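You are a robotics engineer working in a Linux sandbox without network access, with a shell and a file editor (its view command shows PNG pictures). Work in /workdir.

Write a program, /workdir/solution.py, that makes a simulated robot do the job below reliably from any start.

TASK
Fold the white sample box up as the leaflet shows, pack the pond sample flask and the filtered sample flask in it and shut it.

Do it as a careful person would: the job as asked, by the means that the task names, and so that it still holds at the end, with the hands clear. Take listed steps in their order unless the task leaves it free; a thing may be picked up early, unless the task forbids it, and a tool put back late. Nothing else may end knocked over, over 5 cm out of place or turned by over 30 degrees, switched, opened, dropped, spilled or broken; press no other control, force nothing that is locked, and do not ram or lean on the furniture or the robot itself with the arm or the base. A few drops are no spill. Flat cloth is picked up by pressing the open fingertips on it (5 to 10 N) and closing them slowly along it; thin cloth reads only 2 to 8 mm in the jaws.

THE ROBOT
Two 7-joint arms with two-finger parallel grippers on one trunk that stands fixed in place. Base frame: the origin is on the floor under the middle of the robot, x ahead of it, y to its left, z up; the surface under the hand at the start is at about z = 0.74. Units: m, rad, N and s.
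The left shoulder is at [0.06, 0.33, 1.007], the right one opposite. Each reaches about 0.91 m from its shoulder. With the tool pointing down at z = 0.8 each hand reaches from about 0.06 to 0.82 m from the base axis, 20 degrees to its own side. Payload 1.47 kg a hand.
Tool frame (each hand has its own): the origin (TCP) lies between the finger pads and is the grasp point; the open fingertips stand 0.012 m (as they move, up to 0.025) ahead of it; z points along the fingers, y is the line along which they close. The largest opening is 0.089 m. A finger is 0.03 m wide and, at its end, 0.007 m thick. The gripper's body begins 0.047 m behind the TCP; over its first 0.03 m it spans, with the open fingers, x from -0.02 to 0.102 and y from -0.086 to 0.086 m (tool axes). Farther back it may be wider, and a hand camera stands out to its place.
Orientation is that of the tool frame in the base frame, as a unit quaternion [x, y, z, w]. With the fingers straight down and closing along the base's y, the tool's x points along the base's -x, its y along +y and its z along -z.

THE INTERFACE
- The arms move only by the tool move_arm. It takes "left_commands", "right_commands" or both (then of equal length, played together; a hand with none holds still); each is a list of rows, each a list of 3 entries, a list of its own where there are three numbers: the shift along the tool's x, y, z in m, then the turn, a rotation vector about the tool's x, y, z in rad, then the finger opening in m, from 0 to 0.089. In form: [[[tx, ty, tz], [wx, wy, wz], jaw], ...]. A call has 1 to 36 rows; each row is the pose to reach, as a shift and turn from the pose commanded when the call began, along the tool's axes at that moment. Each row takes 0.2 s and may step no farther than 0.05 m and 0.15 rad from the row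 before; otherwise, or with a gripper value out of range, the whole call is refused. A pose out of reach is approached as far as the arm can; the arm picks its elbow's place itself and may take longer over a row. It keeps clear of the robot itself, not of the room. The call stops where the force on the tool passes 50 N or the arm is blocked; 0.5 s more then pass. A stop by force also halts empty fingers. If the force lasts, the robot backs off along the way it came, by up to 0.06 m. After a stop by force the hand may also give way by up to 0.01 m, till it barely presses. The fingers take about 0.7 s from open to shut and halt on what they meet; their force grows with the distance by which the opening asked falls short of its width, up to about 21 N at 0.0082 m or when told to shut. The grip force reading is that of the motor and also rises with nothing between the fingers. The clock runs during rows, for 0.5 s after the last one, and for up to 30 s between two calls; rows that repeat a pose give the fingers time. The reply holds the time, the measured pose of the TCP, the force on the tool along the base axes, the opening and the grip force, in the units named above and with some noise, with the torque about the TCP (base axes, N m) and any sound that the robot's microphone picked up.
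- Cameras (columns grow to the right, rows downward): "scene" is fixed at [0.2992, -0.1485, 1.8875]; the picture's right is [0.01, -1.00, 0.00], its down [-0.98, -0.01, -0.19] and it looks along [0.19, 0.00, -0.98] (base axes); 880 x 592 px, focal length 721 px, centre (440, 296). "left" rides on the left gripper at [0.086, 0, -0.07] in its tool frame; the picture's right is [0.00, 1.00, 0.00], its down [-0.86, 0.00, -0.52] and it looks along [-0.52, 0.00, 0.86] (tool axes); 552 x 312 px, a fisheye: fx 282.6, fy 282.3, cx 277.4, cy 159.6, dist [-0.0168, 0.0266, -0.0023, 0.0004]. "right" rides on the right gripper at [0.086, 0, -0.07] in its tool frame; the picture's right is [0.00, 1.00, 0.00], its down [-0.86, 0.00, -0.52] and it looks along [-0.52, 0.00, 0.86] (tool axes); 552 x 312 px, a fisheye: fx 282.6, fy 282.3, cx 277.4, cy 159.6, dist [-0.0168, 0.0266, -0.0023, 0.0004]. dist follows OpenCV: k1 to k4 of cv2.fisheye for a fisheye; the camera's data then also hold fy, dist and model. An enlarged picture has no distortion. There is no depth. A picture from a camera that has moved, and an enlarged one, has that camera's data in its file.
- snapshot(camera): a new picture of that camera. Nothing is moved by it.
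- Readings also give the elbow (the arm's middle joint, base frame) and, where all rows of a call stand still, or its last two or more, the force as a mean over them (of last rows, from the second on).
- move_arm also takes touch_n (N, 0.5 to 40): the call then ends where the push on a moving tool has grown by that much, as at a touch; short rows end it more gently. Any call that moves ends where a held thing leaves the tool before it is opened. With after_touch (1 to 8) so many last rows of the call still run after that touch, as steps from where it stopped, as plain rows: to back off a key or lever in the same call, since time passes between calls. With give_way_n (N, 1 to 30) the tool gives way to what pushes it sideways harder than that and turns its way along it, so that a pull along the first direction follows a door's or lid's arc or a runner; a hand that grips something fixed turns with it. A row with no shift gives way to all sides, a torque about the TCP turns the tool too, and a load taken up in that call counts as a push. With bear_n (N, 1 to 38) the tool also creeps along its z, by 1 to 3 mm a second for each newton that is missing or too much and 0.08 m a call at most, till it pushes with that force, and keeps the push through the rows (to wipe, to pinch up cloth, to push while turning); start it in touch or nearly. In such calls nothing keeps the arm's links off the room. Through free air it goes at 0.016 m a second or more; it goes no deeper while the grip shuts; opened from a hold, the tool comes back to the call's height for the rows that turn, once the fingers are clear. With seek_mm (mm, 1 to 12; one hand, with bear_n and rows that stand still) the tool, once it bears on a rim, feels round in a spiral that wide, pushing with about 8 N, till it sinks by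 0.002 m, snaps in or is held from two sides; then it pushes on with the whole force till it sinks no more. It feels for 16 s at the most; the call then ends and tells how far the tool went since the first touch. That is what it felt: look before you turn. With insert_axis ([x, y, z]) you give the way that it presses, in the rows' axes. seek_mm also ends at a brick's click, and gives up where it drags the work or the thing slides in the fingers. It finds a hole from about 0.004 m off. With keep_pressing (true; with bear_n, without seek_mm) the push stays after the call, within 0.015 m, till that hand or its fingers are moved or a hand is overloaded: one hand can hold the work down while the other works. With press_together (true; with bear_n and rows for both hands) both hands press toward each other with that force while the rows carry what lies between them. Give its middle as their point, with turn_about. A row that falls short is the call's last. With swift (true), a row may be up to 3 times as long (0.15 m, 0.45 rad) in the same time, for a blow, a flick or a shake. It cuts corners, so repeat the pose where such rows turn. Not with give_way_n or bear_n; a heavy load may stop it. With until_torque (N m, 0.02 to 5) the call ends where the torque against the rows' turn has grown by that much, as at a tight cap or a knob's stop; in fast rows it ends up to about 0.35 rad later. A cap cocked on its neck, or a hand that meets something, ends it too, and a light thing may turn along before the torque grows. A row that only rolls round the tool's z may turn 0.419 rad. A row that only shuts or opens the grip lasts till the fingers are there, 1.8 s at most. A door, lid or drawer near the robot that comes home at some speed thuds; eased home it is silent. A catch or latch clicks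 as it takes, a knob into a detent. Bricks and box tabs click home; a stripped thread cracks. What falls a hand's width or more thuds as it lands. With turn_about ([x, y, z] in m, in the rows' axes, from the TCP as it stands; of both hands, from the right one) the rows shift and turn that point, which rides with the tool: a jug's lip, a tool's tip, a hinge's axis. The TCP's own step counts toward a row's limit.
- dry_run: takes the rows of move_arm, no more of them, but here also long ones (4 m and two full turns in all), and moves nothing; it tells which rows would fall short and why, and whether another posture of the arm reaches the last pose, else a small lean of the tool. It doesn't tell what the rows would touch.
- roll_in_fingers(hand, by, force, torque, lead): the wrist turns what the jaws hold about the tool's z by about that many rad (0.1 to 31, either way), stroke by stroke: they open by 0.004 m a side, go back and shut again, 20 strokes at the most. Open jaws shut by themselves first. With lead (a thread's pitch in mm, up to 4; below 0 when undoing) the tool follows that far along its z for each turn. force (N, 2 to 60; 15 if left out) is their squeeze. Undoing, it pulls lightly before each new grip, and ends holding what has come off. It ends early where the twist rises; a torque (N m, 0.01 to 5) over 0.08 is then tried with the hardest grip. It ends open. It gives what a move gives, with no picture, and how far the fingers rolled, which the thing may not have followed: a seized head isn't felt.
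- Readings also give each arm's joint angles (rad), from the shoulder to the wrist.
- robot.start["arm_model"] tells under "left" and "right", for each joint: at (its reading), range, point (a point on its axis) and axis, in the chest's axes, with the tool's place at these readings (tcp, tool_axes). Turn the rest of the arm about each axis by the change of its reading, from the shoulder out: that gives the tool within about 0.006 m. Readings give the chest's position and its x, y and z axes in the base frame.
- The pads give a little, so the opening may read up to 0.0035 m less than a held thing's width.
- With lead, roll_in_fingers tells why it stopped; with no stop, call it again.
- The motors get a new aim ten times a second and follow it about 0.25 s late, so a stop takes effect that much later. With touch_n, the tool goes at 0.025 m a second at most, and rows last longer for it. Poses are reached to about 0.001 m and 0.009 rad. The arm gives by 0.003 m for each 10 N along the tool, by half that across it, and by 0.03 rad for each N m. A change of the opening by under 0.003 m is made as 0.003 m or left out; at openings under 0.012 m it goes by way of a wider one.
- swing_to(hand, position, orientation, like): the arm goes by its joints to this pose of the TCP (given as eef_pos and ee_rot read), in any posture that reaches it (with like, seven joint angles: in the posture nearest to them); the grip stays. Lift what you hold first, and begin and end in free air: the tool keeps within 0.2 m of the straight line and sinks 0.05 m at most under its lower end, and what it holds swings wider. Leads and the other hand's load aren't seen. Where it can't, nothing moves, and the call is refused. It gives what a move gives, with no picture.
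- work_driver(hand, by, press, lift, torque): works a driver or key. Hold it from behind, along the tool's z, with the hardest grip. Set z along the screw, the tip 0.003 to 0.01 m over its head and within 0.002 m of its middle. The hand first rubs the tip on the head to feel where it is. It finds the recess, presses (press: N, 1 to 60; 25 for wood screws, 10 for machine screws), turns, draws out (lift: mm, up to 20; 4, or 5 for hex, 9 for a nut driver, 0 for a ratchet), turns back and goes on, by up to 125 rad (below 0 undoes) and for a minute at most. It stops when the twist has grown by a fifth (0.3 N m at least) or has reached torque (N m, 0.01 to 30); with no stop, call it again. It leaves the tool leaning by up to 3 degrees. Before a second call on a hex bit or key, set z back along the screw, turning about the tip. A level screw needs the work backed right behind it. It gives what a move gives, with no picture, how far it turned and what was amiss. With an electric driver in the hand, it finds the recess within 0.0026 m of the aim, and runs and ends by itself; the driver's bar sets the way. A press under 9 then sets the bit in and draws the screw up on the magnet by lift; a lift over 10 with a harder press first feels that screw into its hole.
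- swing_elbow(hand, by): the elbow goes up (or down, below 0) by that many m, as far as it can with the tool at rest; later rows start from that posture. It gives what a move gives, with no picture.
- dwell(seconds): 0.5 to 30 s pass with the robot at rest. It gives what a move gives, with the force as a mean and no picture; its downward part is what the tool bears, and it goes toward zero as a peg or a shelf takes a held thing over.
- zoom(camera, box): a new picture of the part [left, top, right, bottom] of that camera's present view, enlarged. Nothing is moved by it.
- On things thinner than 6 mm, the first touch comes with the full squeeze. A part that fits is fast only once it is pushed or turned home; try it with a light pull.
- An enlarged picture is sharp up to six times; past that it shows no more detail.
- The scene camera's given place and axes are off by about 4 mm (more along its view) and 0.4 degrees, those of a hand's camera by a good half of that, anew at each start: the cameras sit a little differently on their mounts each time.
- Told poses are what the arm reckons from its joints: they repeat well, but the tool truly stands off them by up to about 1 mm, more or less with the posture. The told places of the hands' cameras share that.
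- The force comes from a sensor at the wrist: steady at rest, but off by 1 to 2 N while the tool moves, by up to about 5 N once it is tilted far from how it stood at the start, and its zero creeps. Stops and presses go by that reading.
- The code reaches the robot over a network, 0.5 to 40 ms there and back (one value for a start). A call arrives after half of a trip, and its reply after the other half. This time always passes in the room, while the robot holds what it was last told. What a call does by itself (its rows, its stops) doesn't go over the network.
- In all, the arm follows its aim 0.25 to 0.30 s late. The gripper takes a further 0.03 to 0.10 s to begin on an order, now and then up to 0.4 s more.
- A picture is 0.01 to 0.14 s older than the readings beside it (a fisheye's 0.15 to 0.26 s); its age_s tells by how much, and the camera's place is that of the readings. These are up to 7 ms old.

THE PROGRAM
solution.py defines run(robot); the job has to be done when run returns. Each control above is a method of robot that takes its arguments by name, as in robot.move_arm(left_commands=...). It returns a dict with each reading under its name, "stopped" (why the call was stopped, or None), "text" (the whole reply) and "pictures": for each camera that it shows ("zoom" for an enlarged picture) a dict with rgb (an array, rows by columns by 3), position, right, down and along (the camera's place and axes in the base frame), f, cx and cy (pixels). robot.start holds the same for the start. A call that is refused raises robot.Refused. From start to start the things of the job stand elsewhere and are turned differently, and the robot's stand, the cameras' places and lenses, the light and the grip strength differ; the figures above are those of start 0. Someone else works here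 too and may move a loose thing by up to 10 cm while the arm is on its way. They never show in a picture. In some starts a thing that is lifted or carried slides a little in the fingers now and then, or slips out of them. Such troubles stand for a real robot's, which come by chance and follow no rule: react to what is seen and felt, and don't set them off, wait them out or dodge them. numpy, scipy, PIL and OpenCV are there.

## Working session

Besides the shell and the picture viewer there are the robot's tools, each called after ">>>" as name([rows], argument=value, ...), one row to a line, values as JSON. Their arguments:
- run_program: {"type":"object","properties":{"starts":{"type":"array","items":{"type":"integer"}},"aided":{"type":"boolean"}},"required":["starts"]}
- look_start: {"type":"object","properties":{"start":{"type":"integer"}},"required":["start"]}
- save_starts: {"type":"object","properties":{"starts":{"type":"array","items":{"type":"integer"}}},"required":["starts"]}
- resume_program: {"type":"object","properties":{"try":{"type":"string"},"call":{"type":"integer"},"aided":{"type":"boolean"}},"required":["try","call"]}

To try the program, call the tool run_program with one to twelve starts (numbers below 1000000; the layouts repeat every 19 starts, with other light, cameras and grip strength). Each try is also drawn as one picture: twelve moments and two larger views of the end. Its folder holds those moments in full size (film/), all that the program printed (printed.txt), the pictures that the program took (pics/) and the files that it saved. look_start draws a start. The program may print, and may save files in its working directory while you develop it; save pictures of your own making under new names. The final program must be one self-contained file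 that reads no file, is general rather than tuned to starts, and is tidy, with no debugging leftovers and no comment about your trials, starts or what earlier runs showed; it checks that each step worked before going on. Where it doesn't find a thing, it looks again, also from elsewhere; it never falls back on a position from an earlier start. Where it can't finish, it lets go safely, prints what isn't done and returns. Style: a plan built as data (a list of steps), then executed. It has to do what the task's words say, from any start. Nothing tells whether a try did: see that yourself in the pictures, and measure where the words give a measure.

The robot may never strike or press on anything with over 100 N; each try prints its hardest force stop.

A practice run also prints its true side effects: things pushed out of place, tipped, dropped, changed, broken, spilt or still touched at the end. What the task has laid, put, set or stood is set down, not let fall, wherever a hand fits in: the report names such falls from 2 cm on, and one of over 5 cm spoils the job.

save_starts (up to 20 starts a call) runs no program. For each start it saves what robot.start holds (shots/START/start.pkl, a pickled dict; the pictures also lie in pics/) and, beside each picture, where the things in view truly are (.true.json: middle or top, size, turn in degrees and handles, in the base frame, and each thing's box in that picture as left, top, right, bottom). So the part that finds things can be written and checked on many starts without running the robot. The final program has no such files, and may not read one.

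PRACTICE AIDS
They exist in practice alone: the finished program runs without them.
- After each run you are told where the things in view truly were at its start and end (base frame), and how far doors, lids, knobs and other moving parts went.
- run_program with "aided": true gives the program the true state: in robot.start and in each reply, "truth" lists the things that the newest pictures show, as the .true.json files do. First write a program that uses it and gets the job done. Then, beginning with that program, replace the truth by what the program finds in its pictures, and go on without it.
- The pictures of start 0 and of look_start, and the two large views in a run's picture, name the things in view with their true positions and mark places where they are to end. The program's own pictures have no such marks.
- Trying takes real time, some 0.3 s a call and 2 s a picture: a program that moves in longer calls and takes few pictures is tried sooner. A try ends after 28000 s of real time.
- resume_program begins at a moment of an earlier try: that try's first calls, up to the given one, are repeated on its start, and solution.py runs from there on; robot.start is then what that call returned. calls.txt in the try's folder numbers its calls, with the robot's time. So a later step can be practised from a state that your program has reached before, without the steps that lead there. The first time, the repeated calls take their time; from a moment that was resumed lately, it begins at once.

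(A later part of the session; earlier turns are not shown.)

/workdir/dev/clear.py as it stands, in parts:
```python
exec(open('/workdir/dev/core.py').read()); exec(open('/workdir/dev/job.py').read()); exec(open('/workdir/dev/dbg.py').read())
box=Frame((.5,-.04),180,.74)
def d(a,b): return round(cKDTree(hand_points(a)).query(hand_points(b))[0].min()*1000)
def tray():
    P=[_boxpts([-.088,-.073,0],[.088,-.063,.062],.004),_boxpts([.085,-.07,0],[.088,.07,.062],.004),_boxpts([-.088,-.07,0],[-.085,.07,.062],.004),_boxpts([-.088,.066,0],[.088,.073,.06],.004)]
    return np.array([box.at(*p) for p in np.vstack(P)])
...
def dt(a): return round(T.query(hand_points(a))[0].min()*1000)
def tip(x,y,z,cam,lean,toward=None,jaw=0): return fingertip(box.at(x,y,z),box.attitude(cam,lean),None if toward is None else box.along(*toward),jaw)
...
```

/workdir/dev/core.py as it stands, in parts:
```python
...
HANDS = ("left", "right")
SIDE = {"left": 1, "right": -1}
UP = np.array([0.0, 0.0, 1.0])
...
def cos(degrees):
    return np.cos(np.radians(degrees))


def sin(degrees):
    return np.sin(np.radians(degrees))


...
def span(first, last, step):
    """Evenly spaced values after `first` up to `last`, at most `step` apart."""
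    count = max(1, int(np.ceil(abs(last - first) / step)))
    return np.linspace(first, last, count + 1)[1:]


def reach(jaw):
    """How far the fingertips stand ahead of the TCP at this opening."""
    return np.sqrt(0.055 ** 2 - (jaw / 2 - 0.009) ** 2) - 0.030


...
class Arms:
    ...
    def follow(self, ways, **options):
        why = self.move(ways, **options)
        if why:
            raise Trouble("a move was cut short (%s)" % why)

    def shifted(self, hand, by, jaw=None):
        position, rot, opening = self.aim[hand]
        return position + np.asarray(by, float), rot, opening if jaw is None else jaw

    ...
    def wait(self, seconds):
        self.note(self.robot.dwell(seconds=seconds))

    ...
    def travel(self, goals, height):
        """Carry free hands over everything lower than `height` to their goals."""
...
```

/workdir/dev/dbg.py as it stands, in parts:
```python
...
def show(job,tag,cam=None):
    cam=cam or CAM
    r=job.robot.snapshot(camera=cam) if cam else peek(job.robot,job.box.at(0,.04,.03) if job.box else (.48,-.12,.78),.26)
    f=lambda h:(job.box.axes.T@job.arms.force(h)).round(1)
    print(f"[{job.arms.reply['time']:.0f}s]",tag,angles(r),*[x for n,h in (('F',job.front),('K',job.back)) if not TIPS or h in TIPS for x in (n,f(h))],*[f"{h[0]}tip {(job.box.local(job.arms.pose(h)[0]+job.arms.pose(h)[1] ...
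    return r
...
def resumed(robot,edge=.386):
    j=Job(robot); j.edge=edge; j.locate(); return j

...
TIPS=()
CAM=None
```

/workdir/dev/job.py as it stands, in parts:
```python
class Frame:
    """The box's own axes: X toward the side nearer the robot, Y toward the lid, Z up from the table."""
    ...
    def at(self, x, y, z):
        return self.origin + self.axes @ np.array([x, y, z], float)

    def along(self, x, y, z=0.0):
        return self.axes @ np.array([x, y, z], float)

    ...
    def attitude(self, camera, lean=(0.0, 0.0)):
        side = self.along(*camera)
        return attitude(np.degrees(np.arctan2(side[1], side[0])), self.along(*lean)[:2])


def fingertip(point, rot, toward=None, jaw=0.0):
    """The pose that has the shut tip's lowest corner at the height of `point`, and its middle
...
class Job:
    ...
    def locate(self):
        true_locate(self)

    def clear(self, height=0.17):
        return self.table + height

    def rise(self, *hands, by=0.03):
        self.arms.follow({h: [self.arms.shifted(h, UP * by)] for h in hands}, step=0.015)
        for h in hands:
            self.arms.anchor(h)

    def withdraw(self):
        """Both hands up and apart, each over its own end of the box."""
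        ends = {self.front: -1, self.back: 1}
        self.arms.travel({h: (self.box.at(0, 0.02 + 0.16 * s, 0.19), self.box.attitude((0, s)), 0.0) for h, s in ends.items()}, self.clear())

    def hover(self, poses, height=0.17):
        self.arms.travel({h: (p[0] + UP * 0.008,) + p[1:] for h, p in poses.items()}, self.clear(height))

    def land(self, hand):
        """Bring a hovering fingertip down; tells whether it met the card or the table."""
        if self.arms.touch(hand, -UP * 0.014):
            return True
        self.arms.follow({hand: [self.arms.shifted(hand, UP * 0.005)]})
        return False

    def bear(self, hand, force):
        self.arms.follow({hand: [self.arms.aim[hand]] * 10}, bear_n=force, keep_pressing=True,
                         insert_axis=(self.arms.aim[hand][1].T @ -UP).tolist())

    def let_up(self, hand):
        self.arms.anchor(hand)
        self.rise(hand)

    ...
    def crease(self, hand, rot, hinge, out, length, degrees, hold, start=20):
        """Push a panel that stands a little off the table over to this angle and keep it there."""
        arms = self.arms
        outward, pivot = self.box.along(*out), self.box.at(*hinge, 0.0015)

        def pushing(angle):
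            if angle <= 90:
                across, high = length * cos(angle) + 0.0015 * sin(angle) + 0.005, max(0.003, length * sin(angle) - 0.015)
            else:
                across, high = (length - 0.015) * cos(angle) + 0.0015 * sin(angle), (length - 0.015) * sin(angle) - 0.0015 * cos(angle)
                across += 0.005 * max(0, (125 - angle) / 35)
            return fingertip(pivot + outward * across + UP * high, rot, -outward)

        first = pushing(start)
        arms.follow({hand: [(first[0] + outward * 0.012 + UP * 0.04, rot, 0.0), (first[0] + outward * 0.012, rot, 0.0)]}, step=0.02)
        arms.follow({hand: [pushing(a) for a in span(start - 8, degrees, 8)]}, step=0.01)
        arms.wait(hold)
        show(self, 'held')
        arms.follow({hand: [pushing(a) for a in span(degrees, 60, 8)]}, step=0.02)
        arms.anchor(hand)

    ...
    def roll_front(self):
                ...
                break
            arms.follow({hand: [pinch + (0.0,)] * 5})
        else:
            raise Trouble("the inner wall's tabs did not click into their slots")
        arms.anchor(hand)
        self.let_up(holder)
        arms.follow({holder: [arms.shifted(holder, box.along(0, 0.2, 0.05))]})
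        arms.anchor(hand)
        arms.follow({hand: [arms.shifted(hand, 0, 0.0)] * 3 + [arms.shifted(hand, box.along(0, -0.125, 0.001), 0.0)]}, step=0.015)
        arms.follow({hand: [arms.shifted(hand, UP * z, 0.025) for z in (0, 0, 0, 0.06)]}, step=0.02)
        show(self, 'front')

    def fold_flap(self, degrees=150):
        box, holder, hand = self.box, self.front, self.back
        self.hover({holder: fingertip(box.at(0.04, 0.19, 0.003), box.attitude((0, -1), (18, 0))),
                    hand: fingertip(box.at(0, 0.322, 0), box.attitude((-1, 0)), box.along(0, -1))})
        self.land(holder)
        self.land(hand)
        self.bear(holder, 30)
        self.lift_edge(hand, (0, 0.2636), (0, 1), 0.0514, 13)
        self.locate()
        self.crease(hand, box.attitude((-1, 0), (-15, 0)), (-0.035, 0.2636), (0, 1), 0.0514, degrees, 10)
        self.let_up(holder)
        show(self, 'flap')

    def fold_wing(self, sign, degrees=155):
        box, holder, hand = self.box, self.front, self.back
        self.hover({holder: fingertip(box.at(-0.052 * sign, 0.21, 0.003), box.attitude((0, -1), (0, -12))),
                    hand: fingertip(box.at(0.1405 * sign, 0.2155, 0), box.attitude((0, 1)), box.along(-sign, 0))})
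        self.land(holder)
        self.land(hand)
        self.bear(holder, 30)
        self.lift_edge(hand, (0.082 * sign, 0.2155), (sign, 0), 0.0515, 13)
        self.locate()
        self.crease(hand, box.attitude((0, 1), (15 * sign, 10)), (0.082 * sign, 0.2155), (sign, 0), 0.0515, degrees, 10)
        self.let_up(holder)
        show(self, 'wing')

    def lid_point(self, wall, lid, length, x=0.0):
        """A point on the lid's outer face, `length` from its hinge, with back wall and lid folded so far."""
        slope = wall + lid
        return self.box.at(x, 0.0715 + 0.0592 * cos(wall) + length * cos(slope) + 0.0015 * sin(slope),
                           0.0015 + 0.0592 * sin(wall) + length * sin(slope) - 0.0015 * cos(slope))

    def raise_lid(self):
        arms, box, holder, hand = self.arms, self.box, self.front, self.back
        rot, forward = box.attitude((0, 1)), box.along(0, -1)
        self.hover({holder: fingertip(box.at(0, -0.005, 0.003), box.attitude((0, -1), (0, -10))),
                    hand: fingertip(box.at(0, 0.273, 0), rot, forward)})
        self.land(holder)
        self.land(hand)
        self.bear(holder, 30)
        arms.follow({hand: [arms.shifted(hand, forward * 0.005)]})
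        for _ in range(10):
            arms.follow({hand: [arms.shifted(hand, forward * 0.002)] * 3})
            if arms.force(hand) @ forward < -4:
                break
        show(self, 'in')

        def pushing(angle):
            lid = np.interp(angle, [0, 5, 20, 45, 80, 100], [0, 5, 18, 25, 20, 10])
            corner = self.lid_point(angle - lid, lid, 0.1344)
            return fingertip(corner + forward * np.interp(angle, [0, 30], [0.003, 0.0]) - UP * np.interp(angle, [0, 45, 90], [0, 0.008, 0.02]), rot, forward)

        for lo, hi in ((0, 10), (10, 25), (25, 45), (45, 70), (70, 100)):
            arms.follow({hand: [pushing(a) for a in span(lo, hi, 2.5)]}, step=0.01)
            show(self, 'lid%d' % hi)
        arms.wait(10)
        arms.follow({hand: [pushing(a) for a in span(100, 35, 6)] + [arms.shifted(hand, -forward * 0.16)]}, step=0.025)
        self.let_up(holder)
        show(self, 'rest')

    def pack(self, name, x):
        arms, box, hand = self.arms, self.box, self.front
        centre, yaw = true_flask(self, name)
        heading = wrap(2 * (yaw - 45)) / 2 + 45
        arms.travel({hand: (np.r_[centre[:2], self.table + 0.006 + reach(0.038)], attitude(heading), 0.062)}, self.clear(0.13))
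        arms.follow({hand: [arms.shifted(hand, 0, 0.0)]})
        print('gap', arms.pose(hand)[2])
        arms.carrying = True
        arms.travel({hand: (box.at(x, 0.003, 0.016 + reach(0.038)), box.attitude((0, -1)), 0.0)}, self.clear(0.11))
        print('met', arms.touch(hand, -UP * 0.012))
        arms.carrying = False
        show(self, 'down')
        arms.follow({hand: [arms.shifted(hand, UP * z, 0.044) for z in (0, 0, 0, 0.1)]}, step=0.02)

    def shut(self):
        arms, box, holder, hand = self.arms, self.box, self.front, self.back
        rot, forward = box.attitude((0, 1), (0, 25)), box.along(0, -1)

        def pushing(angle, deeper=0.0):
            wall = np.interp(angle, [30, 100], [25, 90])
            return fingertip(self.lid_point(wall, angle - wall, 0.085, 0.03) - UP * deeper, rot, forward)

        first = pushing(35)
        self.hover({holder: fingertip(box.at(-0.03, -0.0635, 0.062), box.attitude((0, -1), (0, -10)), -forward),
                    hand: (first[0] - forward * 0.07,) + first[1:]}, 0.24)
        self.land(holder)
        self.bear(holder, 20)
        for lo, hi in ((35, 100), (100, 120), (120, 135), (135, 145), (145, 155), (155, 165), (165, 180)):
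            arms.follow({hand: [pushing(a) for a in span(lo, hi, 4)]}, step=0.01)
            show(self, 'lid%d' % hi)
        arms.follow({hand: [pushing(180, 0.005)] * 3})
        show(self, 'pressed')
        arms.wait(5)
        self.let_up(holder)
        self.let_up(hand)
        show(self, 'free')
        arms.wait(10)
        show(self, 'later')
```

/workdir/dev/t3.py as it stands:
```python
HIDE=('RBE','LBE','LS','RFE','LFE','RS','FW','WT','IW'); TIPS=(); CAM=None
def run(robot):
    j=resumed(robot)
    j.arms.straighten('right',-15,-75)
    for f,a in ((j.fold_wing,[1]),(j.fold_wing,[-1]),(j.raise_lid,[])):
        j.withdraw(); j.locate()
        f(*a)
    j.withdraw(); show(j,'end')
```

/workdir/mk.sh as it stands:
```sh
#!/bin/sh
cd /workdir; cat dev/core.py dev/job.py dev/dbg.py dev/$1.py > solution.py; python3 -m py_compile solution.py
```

```bash
cd /workdir && python3 - <<'E'
import pickle,numpy as np
np.set_printoptions(precision=3,suppress=True,linewidth=200)
s=pickle.load(open('shots/1/start.pkl','rb'))
for h in('left','right'):
    m=s['arm_model'][h]
    for k,v in m.items(): print(h,k,v)
print([k for k in s])
E
grep -h "^   q" runs/0*/printed.txt | tail -5; grep -h "edge" runs/019_start1/printed.txt | head
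```

```text
left at [1.88234, -0.83339, -1.40342, 1.71793, -0.81891, 1.59331, -2.60805]
left range [[-3.05433, 3.05433], [-2.02458, 2.05949], [-3.05433, 3.05433], [-0.05236, 3.15905], [-3.05433, 3.05433], [-1.65806, 3.10669], [-3.05433, 3.05433]]
left point [[0.06, 0.33, 0.0], [0.06, 0.33, 0.0], [0.1265, 0.5364, 0.197], [0.174, 0.515, 0.2035], [0.4966, 0.3904, 0.2644], [0.4966, 0.3904, 0.2644], [0.5621, 0.3518, 0.1675]]
left axis [[0.0, 0.0, -1.0], [0.9519, -0.3065, 0.0], [-0.2269, -0.7046, -0.6724], [0.3618, 0.58, -0.7299], [-0.8612, 0.5078, -0.0234], [0.5079, 0.8614, 0.0005], [-0.001, 0.0, 1.0]]
left slides [False, False, False, False, False, False, False]
left tcp [0.5623, 0.3518, 0.0177]
left tool_axes [[-1.0, -0.0008, -0.001], [-0.0008, 1.0, 0.0], [0.001, 0.0, -1.0]]
right at [0.91298, -0.15464, -0.41399, 2.13384, -0.06859, 1.15035, -2.61154]
right range [[-3.05433, 3.05433], [-2.02458, 2.05949], [-3.05433, 3.05433], [-0.05236, 3.15905], [-3.05433, 3.05433], [-1.65806, 3.10669], [-3.05433, 3.05433]]
right point [[0.06, -0.33, 0.0], [0.06, -0.33, 0.0], [0.0324, -0.3657, 0.2895], [0.0782, -0.341, 0.2969], [0.3776, -0.1712, 0.2277], [0.3776, -0.1712, 0.2277], [0.4432, -0.1328, 0.1307]]
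right axis [[0.0, 0.0, 1.0], [-0.7914, 0.6114, 0.0], [-0.0941, -0.1219, 0.9881], [-0.4814, 0.8743, 0.062], [0.7871, 0.4624, -0.4082], [-0.5067, 0.8621, -0.0006], [0.0002, -0.0006, -1.0]]
right slides [False, False, False, False, False, False, False]
right tcp [0.4432, -0.1329, -0.0191]
right tool_axes [[-1.0, -0.0013, -0.0002], [-0.0013, 1.0, -0.0006], [0.0002, -0.0006, -1.0]]
['stopped', 'text', 'time', 'left_eef_pos', 'left_ee_rot', 'left_wrist_force', 'left_moment', 'left_finger_gap', 'left_grasp_force', 'left_joint angles', 'left_elbow', 'right_eef_pos', 'right_ee_rot', 'right_wrist_force', 'right_moment', 'right_finger_gap', 'right_grasp_force', 'right_joint angles', 'right_elbow', 'chest position', 'chest axes', 'pictures', 'arm_model']
   q [[0.6, 0.8, 0.1, 1.5, 0.4, 0.6, 2.0], [1.6, -0.1, -1.1, 2.8, -0.1, 0.4, 2.2]]
   q [[0.7, 0.4, -0.1, 1.7, 0.0, 1.1, 2.2], [1.5, -0.3, -1.4, 2.2, -0.4, 1.1, 1.9]]
   q [[2.1, -0.5, -2.1, 2.3, -0.8, 0.7, 2.1]]
   q [[0.9, 0.3, -0.0, 2.1, -0.2, 0.6, 2.6]]
   q [[0.4, 1.1, 0.5, 0.7, -0.3, 1.5, -0.9]]
edge 0.386 [1.255, -1.3, -1.436, 2.669, -1.328, 1.389, -0.791]
```

```bash
cd /workdir && cat >> dev/clear.py <<'E'
E
python3 - <<'E'
s=open('/workdir/dev/clear.py').read().split("if __name__")[0]
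s+='''
def rch(hand,p):
    S=np.array([.06,.33*SIDE[hand],1.007]); W=p[0]-.247*p[1][:,2]-S; z=p[1][:,2]; ax=W@z
    return round((.645-np.hypot(np.linalg.norm(W-ax*z)-.076,ax))*1000)
'''
open('/workdir/dev/clear.py','w').write(s)
exec(s)
box=Frame((.40+.10,-.035),180,.74); T=cKDTree(tray())
for s in (1,-1):
  for cam,lean,hx,hy,kl in (((-1,0),(0,-24),.048,.19,(15*s,10)),((-1,0),(0,-24),.04,.185,(15*s,12))):
    h=tip(-hx*s,hy,.003,cam,lean)
    print(s,cam,lean,hx,hy,kl,d(h,tip(.05*s,.2155,.02,(0,1),kl,(-s,0))),[d(h,tip(x*s,.2155,z,(0,1),(0,0),(-s,0))) for x,z in((.14,0),(.11,.04))],dt(h),rch('left',h),rch('left',(h[0]+UP*.14,)+h[1:]))
h=tip(.04,.19,.003,(0,-1),(18,0)); print('flap',rch('left',h),rch('left',(h[0]+UP*.14,)+h[1:]))
E
```

```text
1 (-1, 0) (0, -24) 0.048 0.19 (15, 10) 32 [82, 53] 33 57 48
1 (-1, 0) (0, -24) 0.04 0.185 (15, 12) 31 [76, 48] 28 66 57
-1 (-1, 0) (0, -24) 0.048 0.19 (-15, 10) 28 [38, 21] 33 123 114
-1 (-1, 0) (0, -24) 0.04 0.185 (-15, 12) 31 [33, 25] 28 122 113
flap 81 68
```

```bash
cd /workdir && python3 - <<'E'
s=open('dev/job.py').read()
s=s.replace("box.at(-0.052 * sign, 0.21, 0.003), box.attitude((0, -1), (0, -12))","box.at(-0.04 * sign, 0.187, 0.003), box.attitude((-1, 0), (0, -24))")
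s=s.replace("(15 * sign, 10)), (0.082","(15 * sign, 12)), (0.082")
s=s.replace("box.along(0, -0.125, 0.001)","box.along(0.015, -0.13, 0.001)")
open('dev/job.py','w').write(s)
E
sed -i "/straighten/d" dev/t3.py; ./mk.sh t3
```

```text
(no output)
```

>>> resume_program(try="033_start1", call=217, aided=true)

```text
start 1: the program ran to its end; ended at 582 s after 87 calls; force stops 0; side effects: none; picture: runs/035_start1/film.png
truly, at the start (base frame, m): white sample box middle [0.579, -0.029, 0.741], turned 144.0 degrees; pond sample flask middle [0.485, 0.226, 0.749], turned 130.0 degrees; white sample box inside top [0.578, -0.03, 0.743], turned 144.0 degrees; filtered sample flask middle [0.749, 0.177, 0.749], turned -43.0 degrees; white sample box lid middle [0.464, -0.189, 0.741], turned to -0.0 degrees (shut 90.0, open 0.0); white sample box right lid wing middle [0.377, -0.131, 0.741], turned to 0.0 degrees (shut 90.0, open 0.0); white sample box back wall middle [0.52, -0.111, 0.741], turned to -0.0 degrees (shut 90.0, open 0.0); white sample box right back ear middle [0.428, -0.041, 0.741], turned to 0.0 degrees (shut 90.0, open 0.0); white sample box lid flap middle [0.411, -0.263, 0.741], turned to -0.0 degrees (shut 90.0, open 0.0); white sample box left lid wing middle [0.547, -0.252, 0.741], turned to 0.0 degrees (shut 90.0, open 0.0); white sample box right side middle [0.484, 0.039, 0.741], turned to -0.0 degrees (shut 90.0, open 0.0); white sample box left back ear middle [0.616, -0.175, 0.741], turned to 0.0 degrees (shut 90.0, open 0.0); white sample box left side middle [0.673, -0.096, 0.741], turned to -0.0 degrees (shut 90.0, open 0.0); white sample box front wall middle [0.638, 0.054, 0.741], turned to -0.0 degrees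 (shut 90.0, open 0.0); white sample box right front ear middle [0.541, 0.118, 0.741], turned to -0.0 degrees (shut 90.0, open 0.0); white sample box wall top middle [0.657, 0.081, 0.741], turned to -0.0 degrees (shut 90.0, open 0.0)
truly, at the end (base frame, m): white sample box middle [0.52, -0.054, 0.741], turned 180.0 degrees; pond sample flask middle [0.485, 0.226, 0.749], turned 130.0 degrees; white sample box inside top [0.52, -0.055, 0.743], turned 180.0 degrees; filtered sample flask middle [0.749, 0.177, 0.749], turned -43.0 degrees; white sample box wall top middle [0.521, 0.015, 0.801], turned to 85.3 degrees (shut 90.0, open 0.0); white sample box lid flap middle [0.519, -0.31, 0.795], turned to 87.0 degrees (shut 90.0, open 0.0); white sample box right lid wing middle [0.437, -0.248, 0.778], turned to 88.2 degrees (shut 90.0, open 0.0); white sample box front wall middle [0.521, 0.018, 0.771], turned to 89.5 degrees (shut 90.0, open 0.0); white sample box lid middle [0.52, -0.249, 0.756], turned to 11.3 degrees (shut 90.0, open 0.0); white sample box inner wall middle [0.521, 0.011, 0.772], turned to 94.0 degrees (shut 90.0, open 0.0); white sample box right front ear middle [0.463, 0.015, 0.772], turned to 89.6 degrees (shut 90.0, open 0.0); white sample box left front ear middle [0.578, 0.015, 0.772], turned to 89.6 degrees (shut 90.0, open 0.0); white sample box left lid wing middle [0.622, -0.251, 0.766], turned to 26.3 degrees (shut 90.0, open 0.0); white sample box right back ear middle [0.463, -0.124, 0.772], turned to 85.8 degrees (shut 90.0, open 0.0); white sample box left back ear middle [0.578, -0.124, 0.772], turned to 85.8 degrees (shut 90.0, open 0.0); white sample box back wall middle [0.52, -0.155, 0.742], turned to 0.7 degrees (shut 90.0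, open 0.0)
truly, parts that move: white sample box lid turns from 90 (shut) to 0 (open) degrees: -0 at the start, -0 to 35.3 on the way, 11.3 at the end; white sample box right lid wing turns from 90 (shut) to 0 (open) degrees: 0 at the start, -0.1 to 148.4 on the way, 88.2 at the end; white sample box back wall turns from 90 (shut) to 0 (open) degrees: -0 at the start, -0.1 to 11.1 on the way, 0.7 at the end; white sample box right back ear turns from 90 (shut) to 0 (open) degrees: 0 at the start, 0 to 85.9 on the way, 85.8 at the end; white sample box lid flap turns from 90 (shut) to 0 (open) degrees: -0 at the start, -0 to 92.1 on the way, 87 at the end; white sample box left lid wing turns from 90 (shut) to 0 (open) degrees: 0 at the start, 0 to 59.5 on the way, 26.3 at the end; white sample box right side turns from 90 (shut) to 0 (open) degrees: -0 at the start, -0 to 89 on the way, 89 at the end; white sample box left back ear turns from 90 (shut) to 0 (open) degrees: 0 at the start, 0 to 85.9 on the way, 85.8 at the end
[457s] in FL=87 @0.520,-0.053 180 F [ 1.7 -3.6 27.8] K [13.6  2.4  6.9]
[461s] pivot FL=87 RW=58 @0.521,-0.053 180 F [ 0.6 -3.5 28.9] K [8.6 2.6 8.1]
[479s] held FL=87 RW=148 @0.521,-0.053 180 F [ 1.7 -4.2 30.5] K [-0.2  0.4  2.9]
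[483s] wing FL=87 RW=88 @0.516,-0.050 180 F [-1.2  0.3  2.3] K [-0.8  0.4  0.2]
   !! hands 13 mm apart at 4/18
   !! hands 20 mm apart at 0/3
   !! hands 18 mm apart at 0/3
[506s] in FL=87 RW=88 LW=4 @0.519,-0.054 180 F [  8.1 -10.   29.7] K [-13.7   0.1   0.2]
   !! hands 16 mm apart at 9/17
[510s] pivot FL=87 RW=88 LW=60 @0.519,-0.054 180 F [ 7.3 -8.8 28.7] K [-6.4  0.6  4.8]
[529s] held FL=87 RW=88 LW=26 @0.520,-0.055 180 F [ 6.8 -8.9 29.9] K [ 0.1 -0.5  0.4]
[534s] wing FL=87 RW=88 LW=26 @0.518,-0.052 179 F [ 0.1  0.1 -0.1] K [-0.3 -0.3  0.4]
   !! hands 3 mm apart at 4/18
[552s] in FL=92 RW=88 @0.520,-0.054 179 F [10.5 -7.1 30.1] K [-0.2  5.4  0.4]
[553s] lid10 BW=3 LID=5 FL=92 @0.520,-0.054 179 F [10.5 -6.7 29.9] K [-0.7  6.5  0.8]
[555s] lid25 BW=8 LID=14 FL=92 @0.521,-0.054 180 F [ 9.8 -6.7 29.7] K [0.  7.1 2.3]
[557s] lid45 BW=11 LID=35 FL=88 @0.521,-0.054 180 F [ 9.5 -6.6 29.4] K [-0.6  2.9  1.3]
[560s] lid70 FL=87 RW=88 @0.521,-0.054 180 F [ 8.9 -6.  29.1] K [-0.4 -0.   0.2]
   !! hands 5 mm apart at 11/12
[564s] lid100 LID=10 RW=88 @0.521,-0.054 180 F [ 8.4 -5.7 28.6] K [-0.6 -0.1  0.1]
[579s] rest FL=87 RW=88 @0.520,-0.054 180 F [ 0.  -0.1 -0.4] K [-0.3 -0.3  0.4]
[582s] end LID=11 FL=87 RW=88 LW=26 @0.520,-0.054 180 F [-0.2 -0.1 -0.1] K [ 0.  -0.3  0.2]
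```

```bash
cd /workdir && python3 - <<'E'
s=open('dev/job.py').read()
old=s[s.index("        def pushing(angle):\n            if angle <= 90:"):s.index("        first = pushing(start)")]
new='''        def pushing(angle):
            if angle <= 90:
                across, high = length * cos(angle) + 0.0015 * sin(angle) + 0.005, max(0.003, length * sin(angle) - 0.026)
            else:
                contact = length - np.interp(angle, [90, 125], [0.026, 0.015])
                across, high = contact * cos(angle) + 0.0015 * sin(angle), contact * sin(angle) - 0.0015 * cos(angle)
                across += 0.005 * max(0, (125 - angle) / 35)
            return fingertip(pivot + outward * across + UP * high, rot, -outward)

'''
s=s.replace(old,new)
s=s.replace('''        ends = {self.front: -1, self.back: 1}
''','''        ends = {self.front: -1, self.back: 1}
        spots = {h: self.box.at(0, 0.02 + 0.16 * s, 0.19) for h, s in ends.items()}
        self.arms.follow({h: [self.arms.shifted(h, UP * max(0, self.clear(0.15) - self.arms.aim[h][0][2])),
                              (spots[h],) + self.arms.aim[h][1:]] for h in HANDS})
''').replace("(self.box.at(0, 0.02 + 0.16 * s, 0.19), self.box.attitude((0, s)), 0.0)","(spots[h], self.box.attitude((0, s)), 0.0)")
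old=s[s.index("    def raise_lid(self):"):s.index("    def pack(self")]
new='''    def behind_lid(self, angle, x=0.0):
        """The fingertip's pose that holds the lid at this slope: 0 flat on the table, 180 shut."""
        wall = np.interp(angle, [0, 100], [0, 90])
        if angle < 65:
            point = self.lid_point(wall, angle - wall, 0.1344, x) - 0.018 * self.box.along(0, sin(25), cos(25))
        else:
            point = self.lid_point(wall, angle - wall, np.interp(angle, [90, 130], [0.116, 0.085]), x)
        return fingertip(point, self.box.attitude((0, 1), (0, 25)), self.box.along(0, -1))

    def raise_lid(self):
        arms, box, holder, hand = self.arms, self.box, self.front, self.back

        def lifting(angle, jaw):
            lean = 0.55 * angle - 3
            tip = self.lid_point(0.75 * angle, 0.25 * angle, 0.1329) + 0.028 * box.along(0, -sin(lean), cos(lean))
            rot = box.attitude((-1, 0), (0, -lean))
            return tip - rot[:, 2] * reach(0.0), rot, jaw

        self.hover({holder: fingertip(box.at(0, -0.005, 0.003), box.attitude((0, -1), (0, -10))), hand: lifting(0, 0.04)})
        self.land(holder)
        self.bear(holder, 25)
        arms.follow({hand: [lifting(0, 0.04)] + [lifting(0, 0.0)] * 4})
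        show(self, 'in')
        arms.follow({hand: [lifting(a, 0.0) for a in span(0, 55, 3)]})
        arms.wait(2)
        show(self, 'lifted')
        arms.follow({hand: [lifting(a, 0.0) for a in span(55, 28, 5)] + [lifting(28, 0.04)] * 3})
        arms.follow({hand: [arms.shifted(hand, -arms.aim[hand][1][:, 2] * 0.05)]})
        show(self, 'let go')
        first = self.behind_lid(10)
        arms.travel({hand: (first[0] + box.along(0, 0.02),) + first[1:]}, self.clear(0.2))
        for lo, hi in ((10, 45), (45, 70), (70, 102)):
            arms.follow({hand: [self.behind_lid(a) for a in span(lo, hi, 3)]}, step=0.015)
            show(self, 'lid%d' % hi)
        arms.wait(8)
        arms.follow({hand: [self.behind_lid(a) for a in span(102, 35, 6)]}, step=0.025)
        arms.follow({hand: [arms.shifted(hand, box.along(0, 0.03))]})
        self.let_up(holder)
        show(self, 'rest')

'''
s=s.replace(old,new)
old=s[s.index("    def shut(self):"):]
new='''    def shut(self):
        arms, box, holder, hand = self.arms, self.box, self.front, self.back
        first = self.behind_lid(30, 0.03)
        self.hover({holder: fingertip(box.at(-0.03, -0.0635, 0.062), box.attitude((0, -1), (0, -10)), box.along(0, 1)),
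                    hand: (first[0] + box.along(0, 0.02),) + first[1:]}, 0.24)
        self.land(holder)
        self.bear(holder, 20)
        for lo, hi in ((30, 100), (100, 120), (120, 135), (135, 145), (145, 155), (155, 165), (165, 180)):
            arms.follow({hand: [self.behind_lid(a, 0.03) for a in span(lo, hi, 4)]}, step=0.01)
            show(self, 'lid%d' % hi)
        arms.follow({hand: [arms.shifted(hand, -UP * 0.005)] * 3})
        show(self, 'pressed')
        arms.wait(5)
        self.let_up(holder)
        self.let_up(hand)
        show(self, 'free')
        arms.wait(10)
        show(self, 'later')
'''
s=s.replace(old,new)
open('dev/job.py','w').write(s)
E
grep -n "" runs/035_start1/calls.txt | awk '$2>=483 && $2<=492'
```

```text
251:251 488.0 s move_arm
252:252 488.7 s move_arm
253:253 488.7 s zoom
```

```bash
cd /workdir && cat > dev/t3.py <<'E'
HIDE=('RBE','LBE','LS','RFE','LFE','RS','FW','WT','IW'); TIPS=(); CAM=None
def run(robot):
    j=resumed(robot)
    for f,a in ((j.fold_wing,[-1]),(j.raise_lid,[]),(j.pack,['pond',.029]),(j.pack,['filtered',-.029])):
        j.withdraw() if f!=j.pack else None; j.locate()
        f(*a)
    j.locate(); j.shut()
E
python3 - <<'E'
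s=open('/workdir/dev/job.py').read()
s=s.replace('''        arms.follow({hand: [arms.shifted(hand, box.along(0, 0.03))]})
        self.let_up(holder)
        show(self, 'rest')''','''        arms.follow({hand: [arms.shifted(hand, box.along(0, 0.07))]})
        self.let_up(holder)
        show(self, 'rest')''')
open('/workdir/dev/job.py','w').write(s)
E
./mk.sh t3
```

```text
(no output)
```

>>> resume_program(try="035_start1", call=253, aided=true)

```text
start 1: the program ran to its end; ended at 669 s after 105 calls; force stops 0; side effects: sample box lid is still touched; picture: runs/036_start1/film.png
truly, at the start (base frame, m): white sample box middle [0.579, -0.029, 0.741], turned 144.0 degrees; pond sample flask middle [0.485, 0.226, 0.749], turned 130.0 degrees; white sample box inside top [0.578, -0.03, 0.743], turned 144.0 degrees; filtered sample flask middle [0.749, 0.177, 0.749], turned -43.0 degrees; white sample box lid middle [0.464, -0.189, 0.741], turned to -0.0 degrees (shut 90.0, open 0.0); white sample box right lid wing middle [0.377, -0.131, 0.741], turned to 0.0 degrees (shut 90.0, open 0.0); white sample box back wall middle [0.52, -0.111, 0.741], turned to -0.0 degrees (shut 90.0, open 0.0); white sample box right back ear middle [0.428, -0.041, 0.741], turned to 0.0 degrees (shut 90.0, open 0.0); white sample box lid flap middle [0.411, -0.263, 0.741], turned to -0.0 degrees (shut 90.0, open 0.0); white sample box left lid wing middle [0.547, -0.252, 0.741], turned to 0.0 degrees (shut 90.0, open 0.0); white sample box right side middle [0.484, 0.039, 0.741], turned to -0.0 degrees (shut 90.0, open 0.0); white sample box left back ear middle [0.616, -0.175, 0.741], turned to 0.0 degrees (shut 90.0, open 0.0); white sample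 box left side middle [0.673, -0.096, 0.741], turned to -0.0 degrees (shut 90.0, open 0.0); white sample box front wall middle [0.638, 0.054, 0.741], turned to -0.0 degrees (shut 90.0, open 0.0); white sample box right front ear middle [0.541, 0.118, 0.741], turned to -0.0 degrees (shut 90.0, open 0.0); white sample box wall top middle [0.657, 0.081, 0.741], turned to -0.0 degrees (shut 90.0, open 0.0)
truly, at the end (base frame, m): white sample box middle [0.516, -0.087, 0.741], turned 173.0 degrees; pond sample flask middle [0.489, -0.082, 0.752], turned 83.0 degrees; filtered sample flask middle [0.548, -0.089, 0.752], turned 83.0 degrees; white sample box lid flap middle [0.525, -0.011, 0.845], turned to -7.6 degrees (shut 90.0, open 0.0); white sample box lid middle [0.515, -0.097, 0.818], turned to 78.1 degrees (shut 90.0, open 0.0); white sample box wall top middle [0.524, -0.019, 0.801], turned to 85.1 degrees (shut 90.0, open 0.0); white sample box front wall middle [0.524, -0.015, 0.771], turned to 89.5 degrees (shut 90.0, open 0.0); white sample box inner wall middle [0.524, -0.023, 0.772], turned to 94.1 degrees (shut 90.0, open 0.0); white sample box right lid wing middle [0.434, -0.079, 0.798], turned to 88.2 degrees (shut 90.0, open 0.0); white sample box right front ear middle [0.467, -0.012, 0.771], turned to 89.6 degrees (shut 90.0, open 0.0); white sample box right side middle [0.43, -0.077, 0.771], turned to 89.3 degrees (shut 90.0, open 0.0); white sample box right back ear middle [0.451, -0.148, 0.771], turned to 89.4 degrees (shut 90.0, open 0.0); white sample box left lid wing middle [0.598, -0.098, 0.797], turned to 87.9 degrees (shut 90.0, open 0.0); white sample box back wall middle [0.507, -0.16, 0.771], turned to 86.6 degrees (shut 90.0,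 open 0.0); white sample box left side middle [0.602, -0.097, 0.771], turned to 89.3 degrees (shut 90.0, open 0.0); white sample box left back ear middle [0.565, -0.162, 0.771], turned to 89.4 degrees (shut 90.0, open 0.0)
truly, parts that move: white sample box lid turns from 90 (shut) to 0 (open) degrees: -0 at the start, -0.5 to 92 on the way, 78.1 at the end; white sample box right lid wing turns from 90 (shut) to 0 (open) degrees: 0 at the start, -0.1 to 148.4 on the way, 88.2 at the end; white sample box back wall turns from 90 (shut) to 0 (open) degrees: -0 at the start, -0.1 to 90.4 on the way, 86.6 at the end; white sample box right back ear turns from 90 (shut) to 0 (open) degrees: 0 at the start, 0 to 90 on the way, 89.4 at the end; white sample box lid flap turns from 90 (shut) to 0 (open) degrees: -0 at the start, -38.7 to 87.3 on the way, -7.6 at the end; white sample box left lid wing turns from 90 (shut) to 0 (open) degrees: 0 at the start, 0 to 146.5 on the way, 87.9 at the end; white sample box right side turns from 90 (shut) to 0 (open) degrees: -0 at the start, -0 to 89.3 on the way, 89.3 at the end; white sample box left back ear turns from 90 (shut) to 0 (open) degrees: 0 at the start, 0 to 90 on the way, 89.4 at the end
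   !! hands 18 mm apart at 0/3
   !! hands 17 mm apart at 0/3
[508s] in FL=87 RW=88 LW=5 @0.520,-0.055 179 F [ 6.9 -8.8 29. ] K [-14.6  -0.3   0.4]
   !! hands 14 mm apart at 9/17
[512s] pivot FL=87 RW=88 LW=60 @0.520,-0.055 179 F [ 6.6 -8.2 28.6] K [-6.5  0.2  4.9]
[531s] held FL=87 RW=88 LW=146 @0.520,-0.055 179 F [ 6.8 -9.2 29.8] K [-0.8  0.1  3.1]
[535s] wing FL=87 RW=88 LW=87 @0.518,-0.052 179 F [ 0.2 -0.3 -0.3] K [ 0.1 -0.3  0.6]
[555s] in FL=87 RW=88 @0.520,-0.054 179 F [ 7.4 -5.8 25. ] K [-0.6  2.3  0.5]
[562s] lifted BW=43 LID=12 FL=63 @0.521,-0.054 179 F [ 6.1 -4.6 24.2] K [-0.1  2.2  1.9]
[565s] let go BW=14 FL=76 @0.521,-0.054 179 F [ 5.4 -4.4 23.8] K [-0.3 -0.1  0. ]
[575s] lid45 BW=40 LID=8 FL=76 @0.522,-0.055 179 F [ 6.5 -5.1 26.1] K [-1.   0.5 -0.7]
[577s] lid70 BW=63 LID=10 FL=76 @0.522,-0.055 179 F [ 6.  -4.7 25.3] K [-1.2  0.7  0.2]
[580s] lid102 BW=90 LID=10 FL=74 @0.522,-0.055 179 F [ 5.5 -6.4 25.3] K [0.3 3.6 2.6]
[594s] rest BW=42 FL=75 @0.521,-0.054 180 F [ 0.  -0.3 -0.2] K [-0.8 -0.2  0.4]
gap 0.038
met True
[605s] down BW=42 FL=75 RW=88 @0.521,-0.054 180 F [0.1 0.  0.1] K [-0.6 -0.3  0.2]
gap 0.038
met True
[623s] down BW=42 FL=75 LW=87 @0.521,-0.054 180 F [-0.1  0.1  0.1] K [-0.7 -0.1  0.3]
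[642s] lid100 LID=9 FL=75 RW=88 LW=87 @0.522,-0.054 179 F [ 6.6 -2.3 19.3] K [-0.6  0.5  0.4]
[644s] lid120 BW=90 LID=26 FL=75 RW=88 LW=87 @0.522,-0.054 179 F [ 6.1 -1.9 19.5] K [-0.2  0.7  1.1]
[645s] lid135 BW=90 LID=39 FL=75 RW=88 LW=87 @0.522,-0.054 179 F [ 5.7 -2.  19.1] K [-0.3  0.3  1.5]
[646s] lid145 BW=90 LID=48 FL=75 RW=88 LW=87 @0.522,-0.054 179 F [ 5.7 -2.  19. ] K [-1.3  0.5  1.8]
[647s] lid155 BW=89 LID=52 FL=70 RW=88 LW=87 @0.524,-0.054 179 F [ 2.6 -5.4 17.7] K [ 7.1 10.6 17.5]
[648s] lid165 BW=84 LID=64 FL=51 RW=88 LW=87 @0.525,-0.052 178 F [  2.4 -16.8  17.9] K [ 9.8 16.  27.9]
[650s] lid180 BW=88 LID=91 FL=-25 RW=88 LW=88 @0.517,-0.083 174 F [-0.8 -1.4 -1. ] K [-1.   0.5  2.3]
[651s] pressed BW=88 LID=92 FL=-30 RW=88 LW=88 @0.516,-0.084 174 F [-0.1 -0.3 -0. ] K [ 2.9  1.7 10.6]
[659s] free BW=87 LID=78 FL=-8 RW=88 LW=88 @0.516,-0.087 173 F [-0.1 -0.2 -0.4] K [-1.1  0.1  0.8]
[669s] later BW=87 LID=78 FL=-8 RW=88 LW=88 @0.516,-0.087 173 F [ 0.   0.1 -0.2] K [-0.9 -0.1  0.9]
```

```bash
cd /workdir && python3 - <<'E'
s=open('dev/job.py').read()
old=s[s.index("        def lifting(angle, jaw):"):s.index("        self.hover({holder: fingertip(box.at(0, -0.005")]
new='''        def lifting(angle, jaw):
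            tip = self.lid_point(0.8 * angle, 0.2 * angle, 0.068, 0.083) + 0.03 * box.along(0, -sin(angle), cos(angle))
            rot = box.attitude((0, 1), (0, 30 - angle))
            return tip - rot[:, 2] * reach(0.0), rot, jaw

'''
s=s.replace(old,new)
s=s.replace("span(0, 55, 3)]})\n        arms.wait(2)","span(0, 52, 3)]})\n        arms.wait(4)").replace("span(55, 28, 5)] + [lifting(28, 0.04)] * 3","span(52, 25, 5)] + [lifting(25, 0.04)] * 3")
s=s.replace("box.at(0, -0.005, 0.003), box.attitude((0, -1), (0, -10)))","box.at(-0.015, -0.005, 0.003), box.attitude((0, -1), (0, -12)))")
s=s.replace("def fold_flap(self, degrees=150)","def fold_flap(self, degrees=174)")
s=s.replace("        self.let_up(hand)\n        show(self, 'free')","        self.let_up(hand)\n        self.rise(hand, by=0.1)\n        show(self, 'free')")
open('dev/job.py','w').write(s)
E
cat > dev/t3.py <<'E'
HIDE=('RBE','LBE','LS','RFE','LFE','RS','FW','WT','IW'); TIPS=(); CAM=None
def run(robot):
    j=resumed(robot)
    for f,a in ((j.fold_flap,[]),(j.fold_wing,[1]),(j.fold_wing,[-1]),(j.raise_lid,[]),(j.pack,['pond',.029]),(j.pack,['filtered',-.029])):
        j.withdraw() if f!=j.pack else None; j.locate()
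        f(*a)
    j.locate(); j.shut()
E
./mk.sh t3; grep -n "" runs/033_start1/calls.txt | awk '$2>=376 && $2<=385'
```

```text
185:185 376.7 s move_arm
186:186 376.7 s zoom
187:187 376.8 s zoom
188:188 381.2 s move_arm
189:189 382.0 s move_arm
190:190 382.0 s zoom
```

>>> resume_program(try="033_start1", call=187, aided=true)

```text
start 1: the program ran to its end; ended at 682 s after 164 calls; force stops 0; side effects: none; picture: runs/037_start1/film.png
truly, at the start (base frame, m): white sample box middle [0.579, -0.029, 0.741], turned 144.0 degrees; pond sample flask middle [0.485, 0.226, 0.749], turned 130.0 degrees; white sample box inside top [0.578, -0.03, 0.743], turned 144.0 degrees; filtered sample flask middle [0.749, 0.177, 0.749], turned -43.0 degrees; white sample box lid middle [0.464, -0.189, 0.741], turned to -0.0 degrees (shut 90.0, open 0.0); white sample box right lid wing middle [0.377, -0.131, 0.741], turned to 0.0 degrees (shut 90.0, open 0.0); white sample box back wall middle [0.52, -0.111, 0.741], turned to -0.0 degrees (shut 90.0, open 0.0); white sample box right back ear middle [0.428, -0.041, 0.741], turned to 0.0 degrees (shut 90.0, open 0.0); white sample box lid flap middle [0.411, -0.263, 0.741], turned to -0.0 degrees (shut 90.0, open 0.0); white sample box left lid wing middle [0.547, -0.252, 0.741], turned to 0.0 degrees (shut 90.0, open 0.0); white sample box right side middle [0.484, 0.039, 0.741], turned to -0.0 degrees (shut 90.0, open 0.0); white sample box left back ear middle [0.616, -0.175, 0.741], turned to 0.0 degrees (shut 90.0, open 0.0); white sample box left side middle [0.673, -0.096, 0.741], turned to -0.0 degrees (shut 90.0, open 0.0); white sample box front wall middle [0.638, 0.054, 0.741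], turned to -0.0 degrees (shut 90.0, open 0.0); white sample box right front ear middle [0.541, 0.118, 0.741], turned to -0.0 degrees (shut 90.0, open 0.0); white sample box wall top middle [0.657, 0.081, 0.741], turned to -0.0 degrees (shut 90.0, open 0.0)
truly, at the end (base frame, m): white sample box middle [0.521, -0.055, 0.741], turned 178.0 degrees; pond sample flask middle [0.492, -0.058, 0.752], turned 88.0 degrees; white sample box inside top [0.521, -0.056, 0.743], turned 178.0 degrees; filtered sample flask middle [0.551, -0.057, 0.752], turned 88.0 degrees; white sample box wall top middle [0.523, 0.014, 0.801], turned to 85.1 degrees (shut 90.0, open 0.0); white sample box lid flap middle [0.522, -0.024, 0.868], turned to 102.7 degrees (shut 90.0, open 0.0); white sample box front wall middle [0.523, 0.017, 0.771], turned to 89.5 degrees (shut 90.0, open 0.0); white sample box inner wall middle [0.523, 0.01, 0.772], turned to 94.2 degrees (shut 90.0, open 0.0); white sample box left front ear middle [0.58, 0.012, 0.771], turned to 89.6 degrees (shut 90.0, open 0.0); white sample box right front ear middle [0.466, 0.015, 0.771], turned to 89.6 degrees (shut 90.0, open 0.0); white sample box left lid wing middle [0.603, -0.071, 0.83], turned to 88.0 degrees (shut 90.0, open 0.0); white sample box lid middle [0.52, -0.085, 0.845], turned to 55.9 degrees (shut 90.0, open 0.0); white sample box left side middle [0.608, -0.057, 0.771], turned to 89.6 degrees (shut 90.0, open 0.0); white sample box right lid wing middle [0.438, -0.065, 0.831], turned to 87.8 degrees (shut 90.0, open 0.0); white sample box right side middle [0.434, -0.052, 0.771], turned to 89.6 degrees (shut 90.0, open 0.0); white sample box left back ear middle [0.576, -0.125, 0.771], turned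 to 89.1 degrees (shut 90.0, open 0.0)
truly, parts that move: white sample box lid turns from 90 (shut) to 0 (open) degrees: -0 at the start, -0.5 to 93.2 on the way, 55.9 at the end; white sample box right lid wing turns from 90 (shut) to 0 (open) degrees: 0 at the start, -0.1 to 147.4 on the way, 87.8 at the end; white sample box back wall turns from 90 (shut) to 0 (open) degrees: -0 at the start, -1.2 to 90.4 on the way, 85.9 at the end; white sample box right back ear turns from 90 (shut) to 0 (open) degrees: 0 at the start, 0 to 90 on the way, 89.4 at the end; white sample box lid flap turns from 90 (shut) to 0 (open) degrees: -0 at the start, -0 to 172 on the way, 102.7 at the end; white sample box left lid wing turns from 90 (shut) to 0 (open) degrees: 0 at the start, 0 to 147.9 on the way, 88 at the end; white sample box right side turns from 90 (shut) to 0 (open) degrees: -0 at the start, -0 to 89.6 on the way, 89.6 at the end; white sample box left back ear turns from 90 (shut) to 0 (open) degrees: 0 at the start, 0 to 90 on the way, 89.1 at the end
1.8  8.3]
[466s] pivot FL=103 RW=57 @0.520,-0.052 180 F [ 1.3 -4.4 28.4] K [9.1 1.4 8.3]
[485s] held FL=103 RW=147 @0.520,-0.052 180 F [ 1.6 -4.4 28.5] K [ 0.  -0.6  2.5]
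[489s] wing FL=103 RW=88 @0.515,-0.049 179 F [-0.9 -0.1  1.5] K [-0.9  0.5 -0.2]
   !! hands 19 mm apart at 0/3
   !! hands 18 mm apart at 0/3
[515s] in FL=103 RW=88 LW=5 @0.519,-0.053 179 F [ 7.9 -9.7 29.2] K [-13.7  -0.2   0.5]
   !! hands 16 mm apart at 9/17
[519s] pivot FL=103 RW=88 LW=60 @0.519,-0.053 179 F [ 7.5 -8.8 28.6] K [-6.7  0.9  4.9]
[538s] held FL=103 RW=88 LW=148 @0.519,-0.054 179 F [ 6.6 -7.5 28. ] K [-1.   0.   2.7]
[542s] wing FL=103 RW=88 LW=88 @0.518,-0.051 179 F [ 0.1 -0.3 -0.5] K [ 0.  -0.5  0.4]
[561s] in FL=103 RW=89 @0.519,-0.053 179 F [ 8.1 -6.3 25.3] K [-3.6 -0.2  0.2]
[570s] lifted BW=43 LID=9 FL=103 RW=89 @0.520,-0.054 178 F [ 5.6 -4.2 23.7] K [-2.  -0.8 -1.2]
[573s] let go BW=15 FL=103 RW=88 @0.520,-0.054 178 F [ 6.2 -5.4 25.6] K [-0.3 -0.7 -0.1]
[581s] lid45 BW=41 LID=8 FL=103 @0.520,-0.055 178 F [ 5.3 -4.  24.5] K [-0.6  0.5  0.3]
[583s] lid70 BW=64 LID=10 FL=103 @0.520,-0.055 178 F [ 5.2 -3.8 24.6] K [-0.4  0.6 -0.1]
[587s] lid102 BW=90 LID=12 FL=103 @0.521,-0.055 178 F [ 4.4 -3.3 24.3] K [-0.5  0.5  1.5]
[602s] rest BW=42 FL=103 @0.520,-0.054 179 F [-0.1  0.1 -0.1] K [-0.5 -0.4  0.1]
gap 0.038
met True
[615s] down BW=42 FL=103 @0.520,-0.054 179 F [-0.2  0.1 -0.2] K [-0.8 -0.   0.2]
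gap 0.038
met True
[633s] down BW=42 FL=103 @0.520,-0.054 179 F [-0.   0.1  0. ] K [-0.8  0.1  0.1]
[653s] lid100 LID=9 FL=103 RW=88 LW=88 @0.521,-0.055 178 F [ 5.  -2.7 19.2] K [-0.6  0.3  0.6]
[655s] lid120 BW=90 LID=27 FL=103 RW=88 LW=88 @0.521,-0.055 178 F [ 4.4 -2.4 18.7] K [-0.7  0.7  1.3]
[656s] lid135 BW=90 LID=39 FL=103 RW=88 LW=88 @0.521,-0.055 178 F [ 4.9 -2.5 19.3] K [-0.7  0.7  1.3]
[657s] lid145 BW=90 LID=48 FL=103 RW=88 LW=88 @0.521,-0.055 178 F [ 4.8 -2.4 19.3] K [-1.2  0.4  1.8]
[658s] lid155 LID=57 FL=103 RW=88 LW=88 @0.521,-0.055 178 F [ 4.3 -2.4 19.1] K [-1.4  0.3  1.6]
[660s] lid165 BW=90 LID=68 FL=103 RW=88 LW=88 @0.521,-0.055 178 F [ 4.6 -2.3 19.4] K [-1.5 -0.7  2.1]
[661s] lid180 BW=90 LID=87 FL=103 RW=88 LW=88 @0.521,-0.055 178 F [ 5.3 -3.3 19.5] K [-0.   0.8  7.8]
[662s] pressed BW=90 LID=93 FL=103 RW=88 LW=88 @0.521,-0.055 178 F [ 5.1 -2.6 19.3] K [-0.9 -0.4  4.6]
[672s] free LID=56 FL=103 RW=88 LW=88 @0.521,-0.055 178 F [-0.   0.2 -0.3] K [-0.9 -0.1  0.3]
[682s] later LID=56 FL=103 RW=88 LW=88 @0.521,-0.055 178 F [-0.1  0.1 -0.1] K [-0.8 -0.3  0.2]
```

```bash
cd /workdir
python3 - <<'E'
s=open('dev/job.py').read()
old=s[s.index("    def shut(self):"):]
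new='''    def shut(self):
        arms, box, holder, hand = self.arms, self.box, self.front, self.back
        first = self.behind_lid(30, 0.03)
        rot = box.attitude((0, -1), (0, -12))

        def tucking(slope, flap, length):
            """The fingertip's pose on the flap's outer face, `length` from its hinge."""
            point = self.lid_point(89, slope - 89, 0.1329, -0.03) + length * box.along(0, cos(slope + flap), sin(slope + flap))
            point = point + 0.0015 * box.along(0, sin(slope + flap) - sin(slope), cos(slope) - cos(slope + flap))
            return point - rot[:, 2] * reach(0.0) + rot[:, 0] * 0.014, rot, 0.0

        self.hover({holder: fingertip(box.at(-0.03, -0.0635, 0.062), rot, box.along(0, 1)),
                    hand: (first[0] + box.along(0, 0.02),) + first[1:]}, 0.24)
        self.land(holder)
        self.bear(holder, 20)
        arms.follow({hand: [self.behind_lid(a, 0.03) for a in span(30, 125, 4)]}, step=0.015)
        show(self, 'lid125')
        self.let_up(holder)
        arms.follow({holder: [arms.shifted(holder, box.along(0, -0.06, 0.05))]})
        arms.follow({hand: [self.behind_lid(a, 0.03) for a in span(125, 148, 3)]}, step=0.01)
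        show(self, 'lid148')
        arms.follow({holder: [tucking(148, 35, 0.075)] + [tucking(148, a, 0.038) for a in span(30, 110, 5)]}, step=0.02)
        show(self, 'tucked')
        slopes = span(148, 162, 1.5)
        arms.follow({hand: [self.behind_lid(a, 0.03) for a in slopes],
                     holder: [tucking(a, 110, np.interp(a, [148, 162], [0.038, 0.028])) for a in slopes]})
        show(self, 'entered')
        arms.follow({holder: [arms.shifted(holder, box.along(0, -y)) for y in (0.005, 0.01, 0.015, 0.05)]})
        show(self, 'left')
        arms.follow({hand: [self.behind_lid(a, 0.03) for a in span(162, 180, 2)]})
        show(self, 'lid180')
        arms.follow({hand: [arms.shifted(hand, -UP * 0.005)] * 3})
        show(self, 'pressed')
        arms.wait(5)
        self.let_up(hand)
        self.rise(hand, by=0.1)
        show(self, 'free')
        arms.wait(30)
        show(self, 'later')
'''
s=s.replace(old,new).replace("[90, 130], [0.116, 0.085]","[90, 125], [0.116, 0.07]")
open('dev/job.py','w').write(s)
E
cat > dev/t4.py <<'E'
HIDE=('RBE','LBE','LS','RFE','LFE','RS','FW','WT','IW'); TIPS=(); CAM=None
def run(robot):
    j=resumed(robot); j.shut()
E
./mk.sh t4; grep -n "" runs/036_start1/calls.txt | awk '$2>=622 && $2<=634'
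```

```text
328:328 623.1 s move_arm
329:329 623.1 s zoom
330:330 625.4 s move_arm
331:331 625.4 s zoom
332:332 627.4 s move_arm
333:333 629.3 s move_arm
334:334 631.1 s move_arm
335:335 633.7 s move_arm
```

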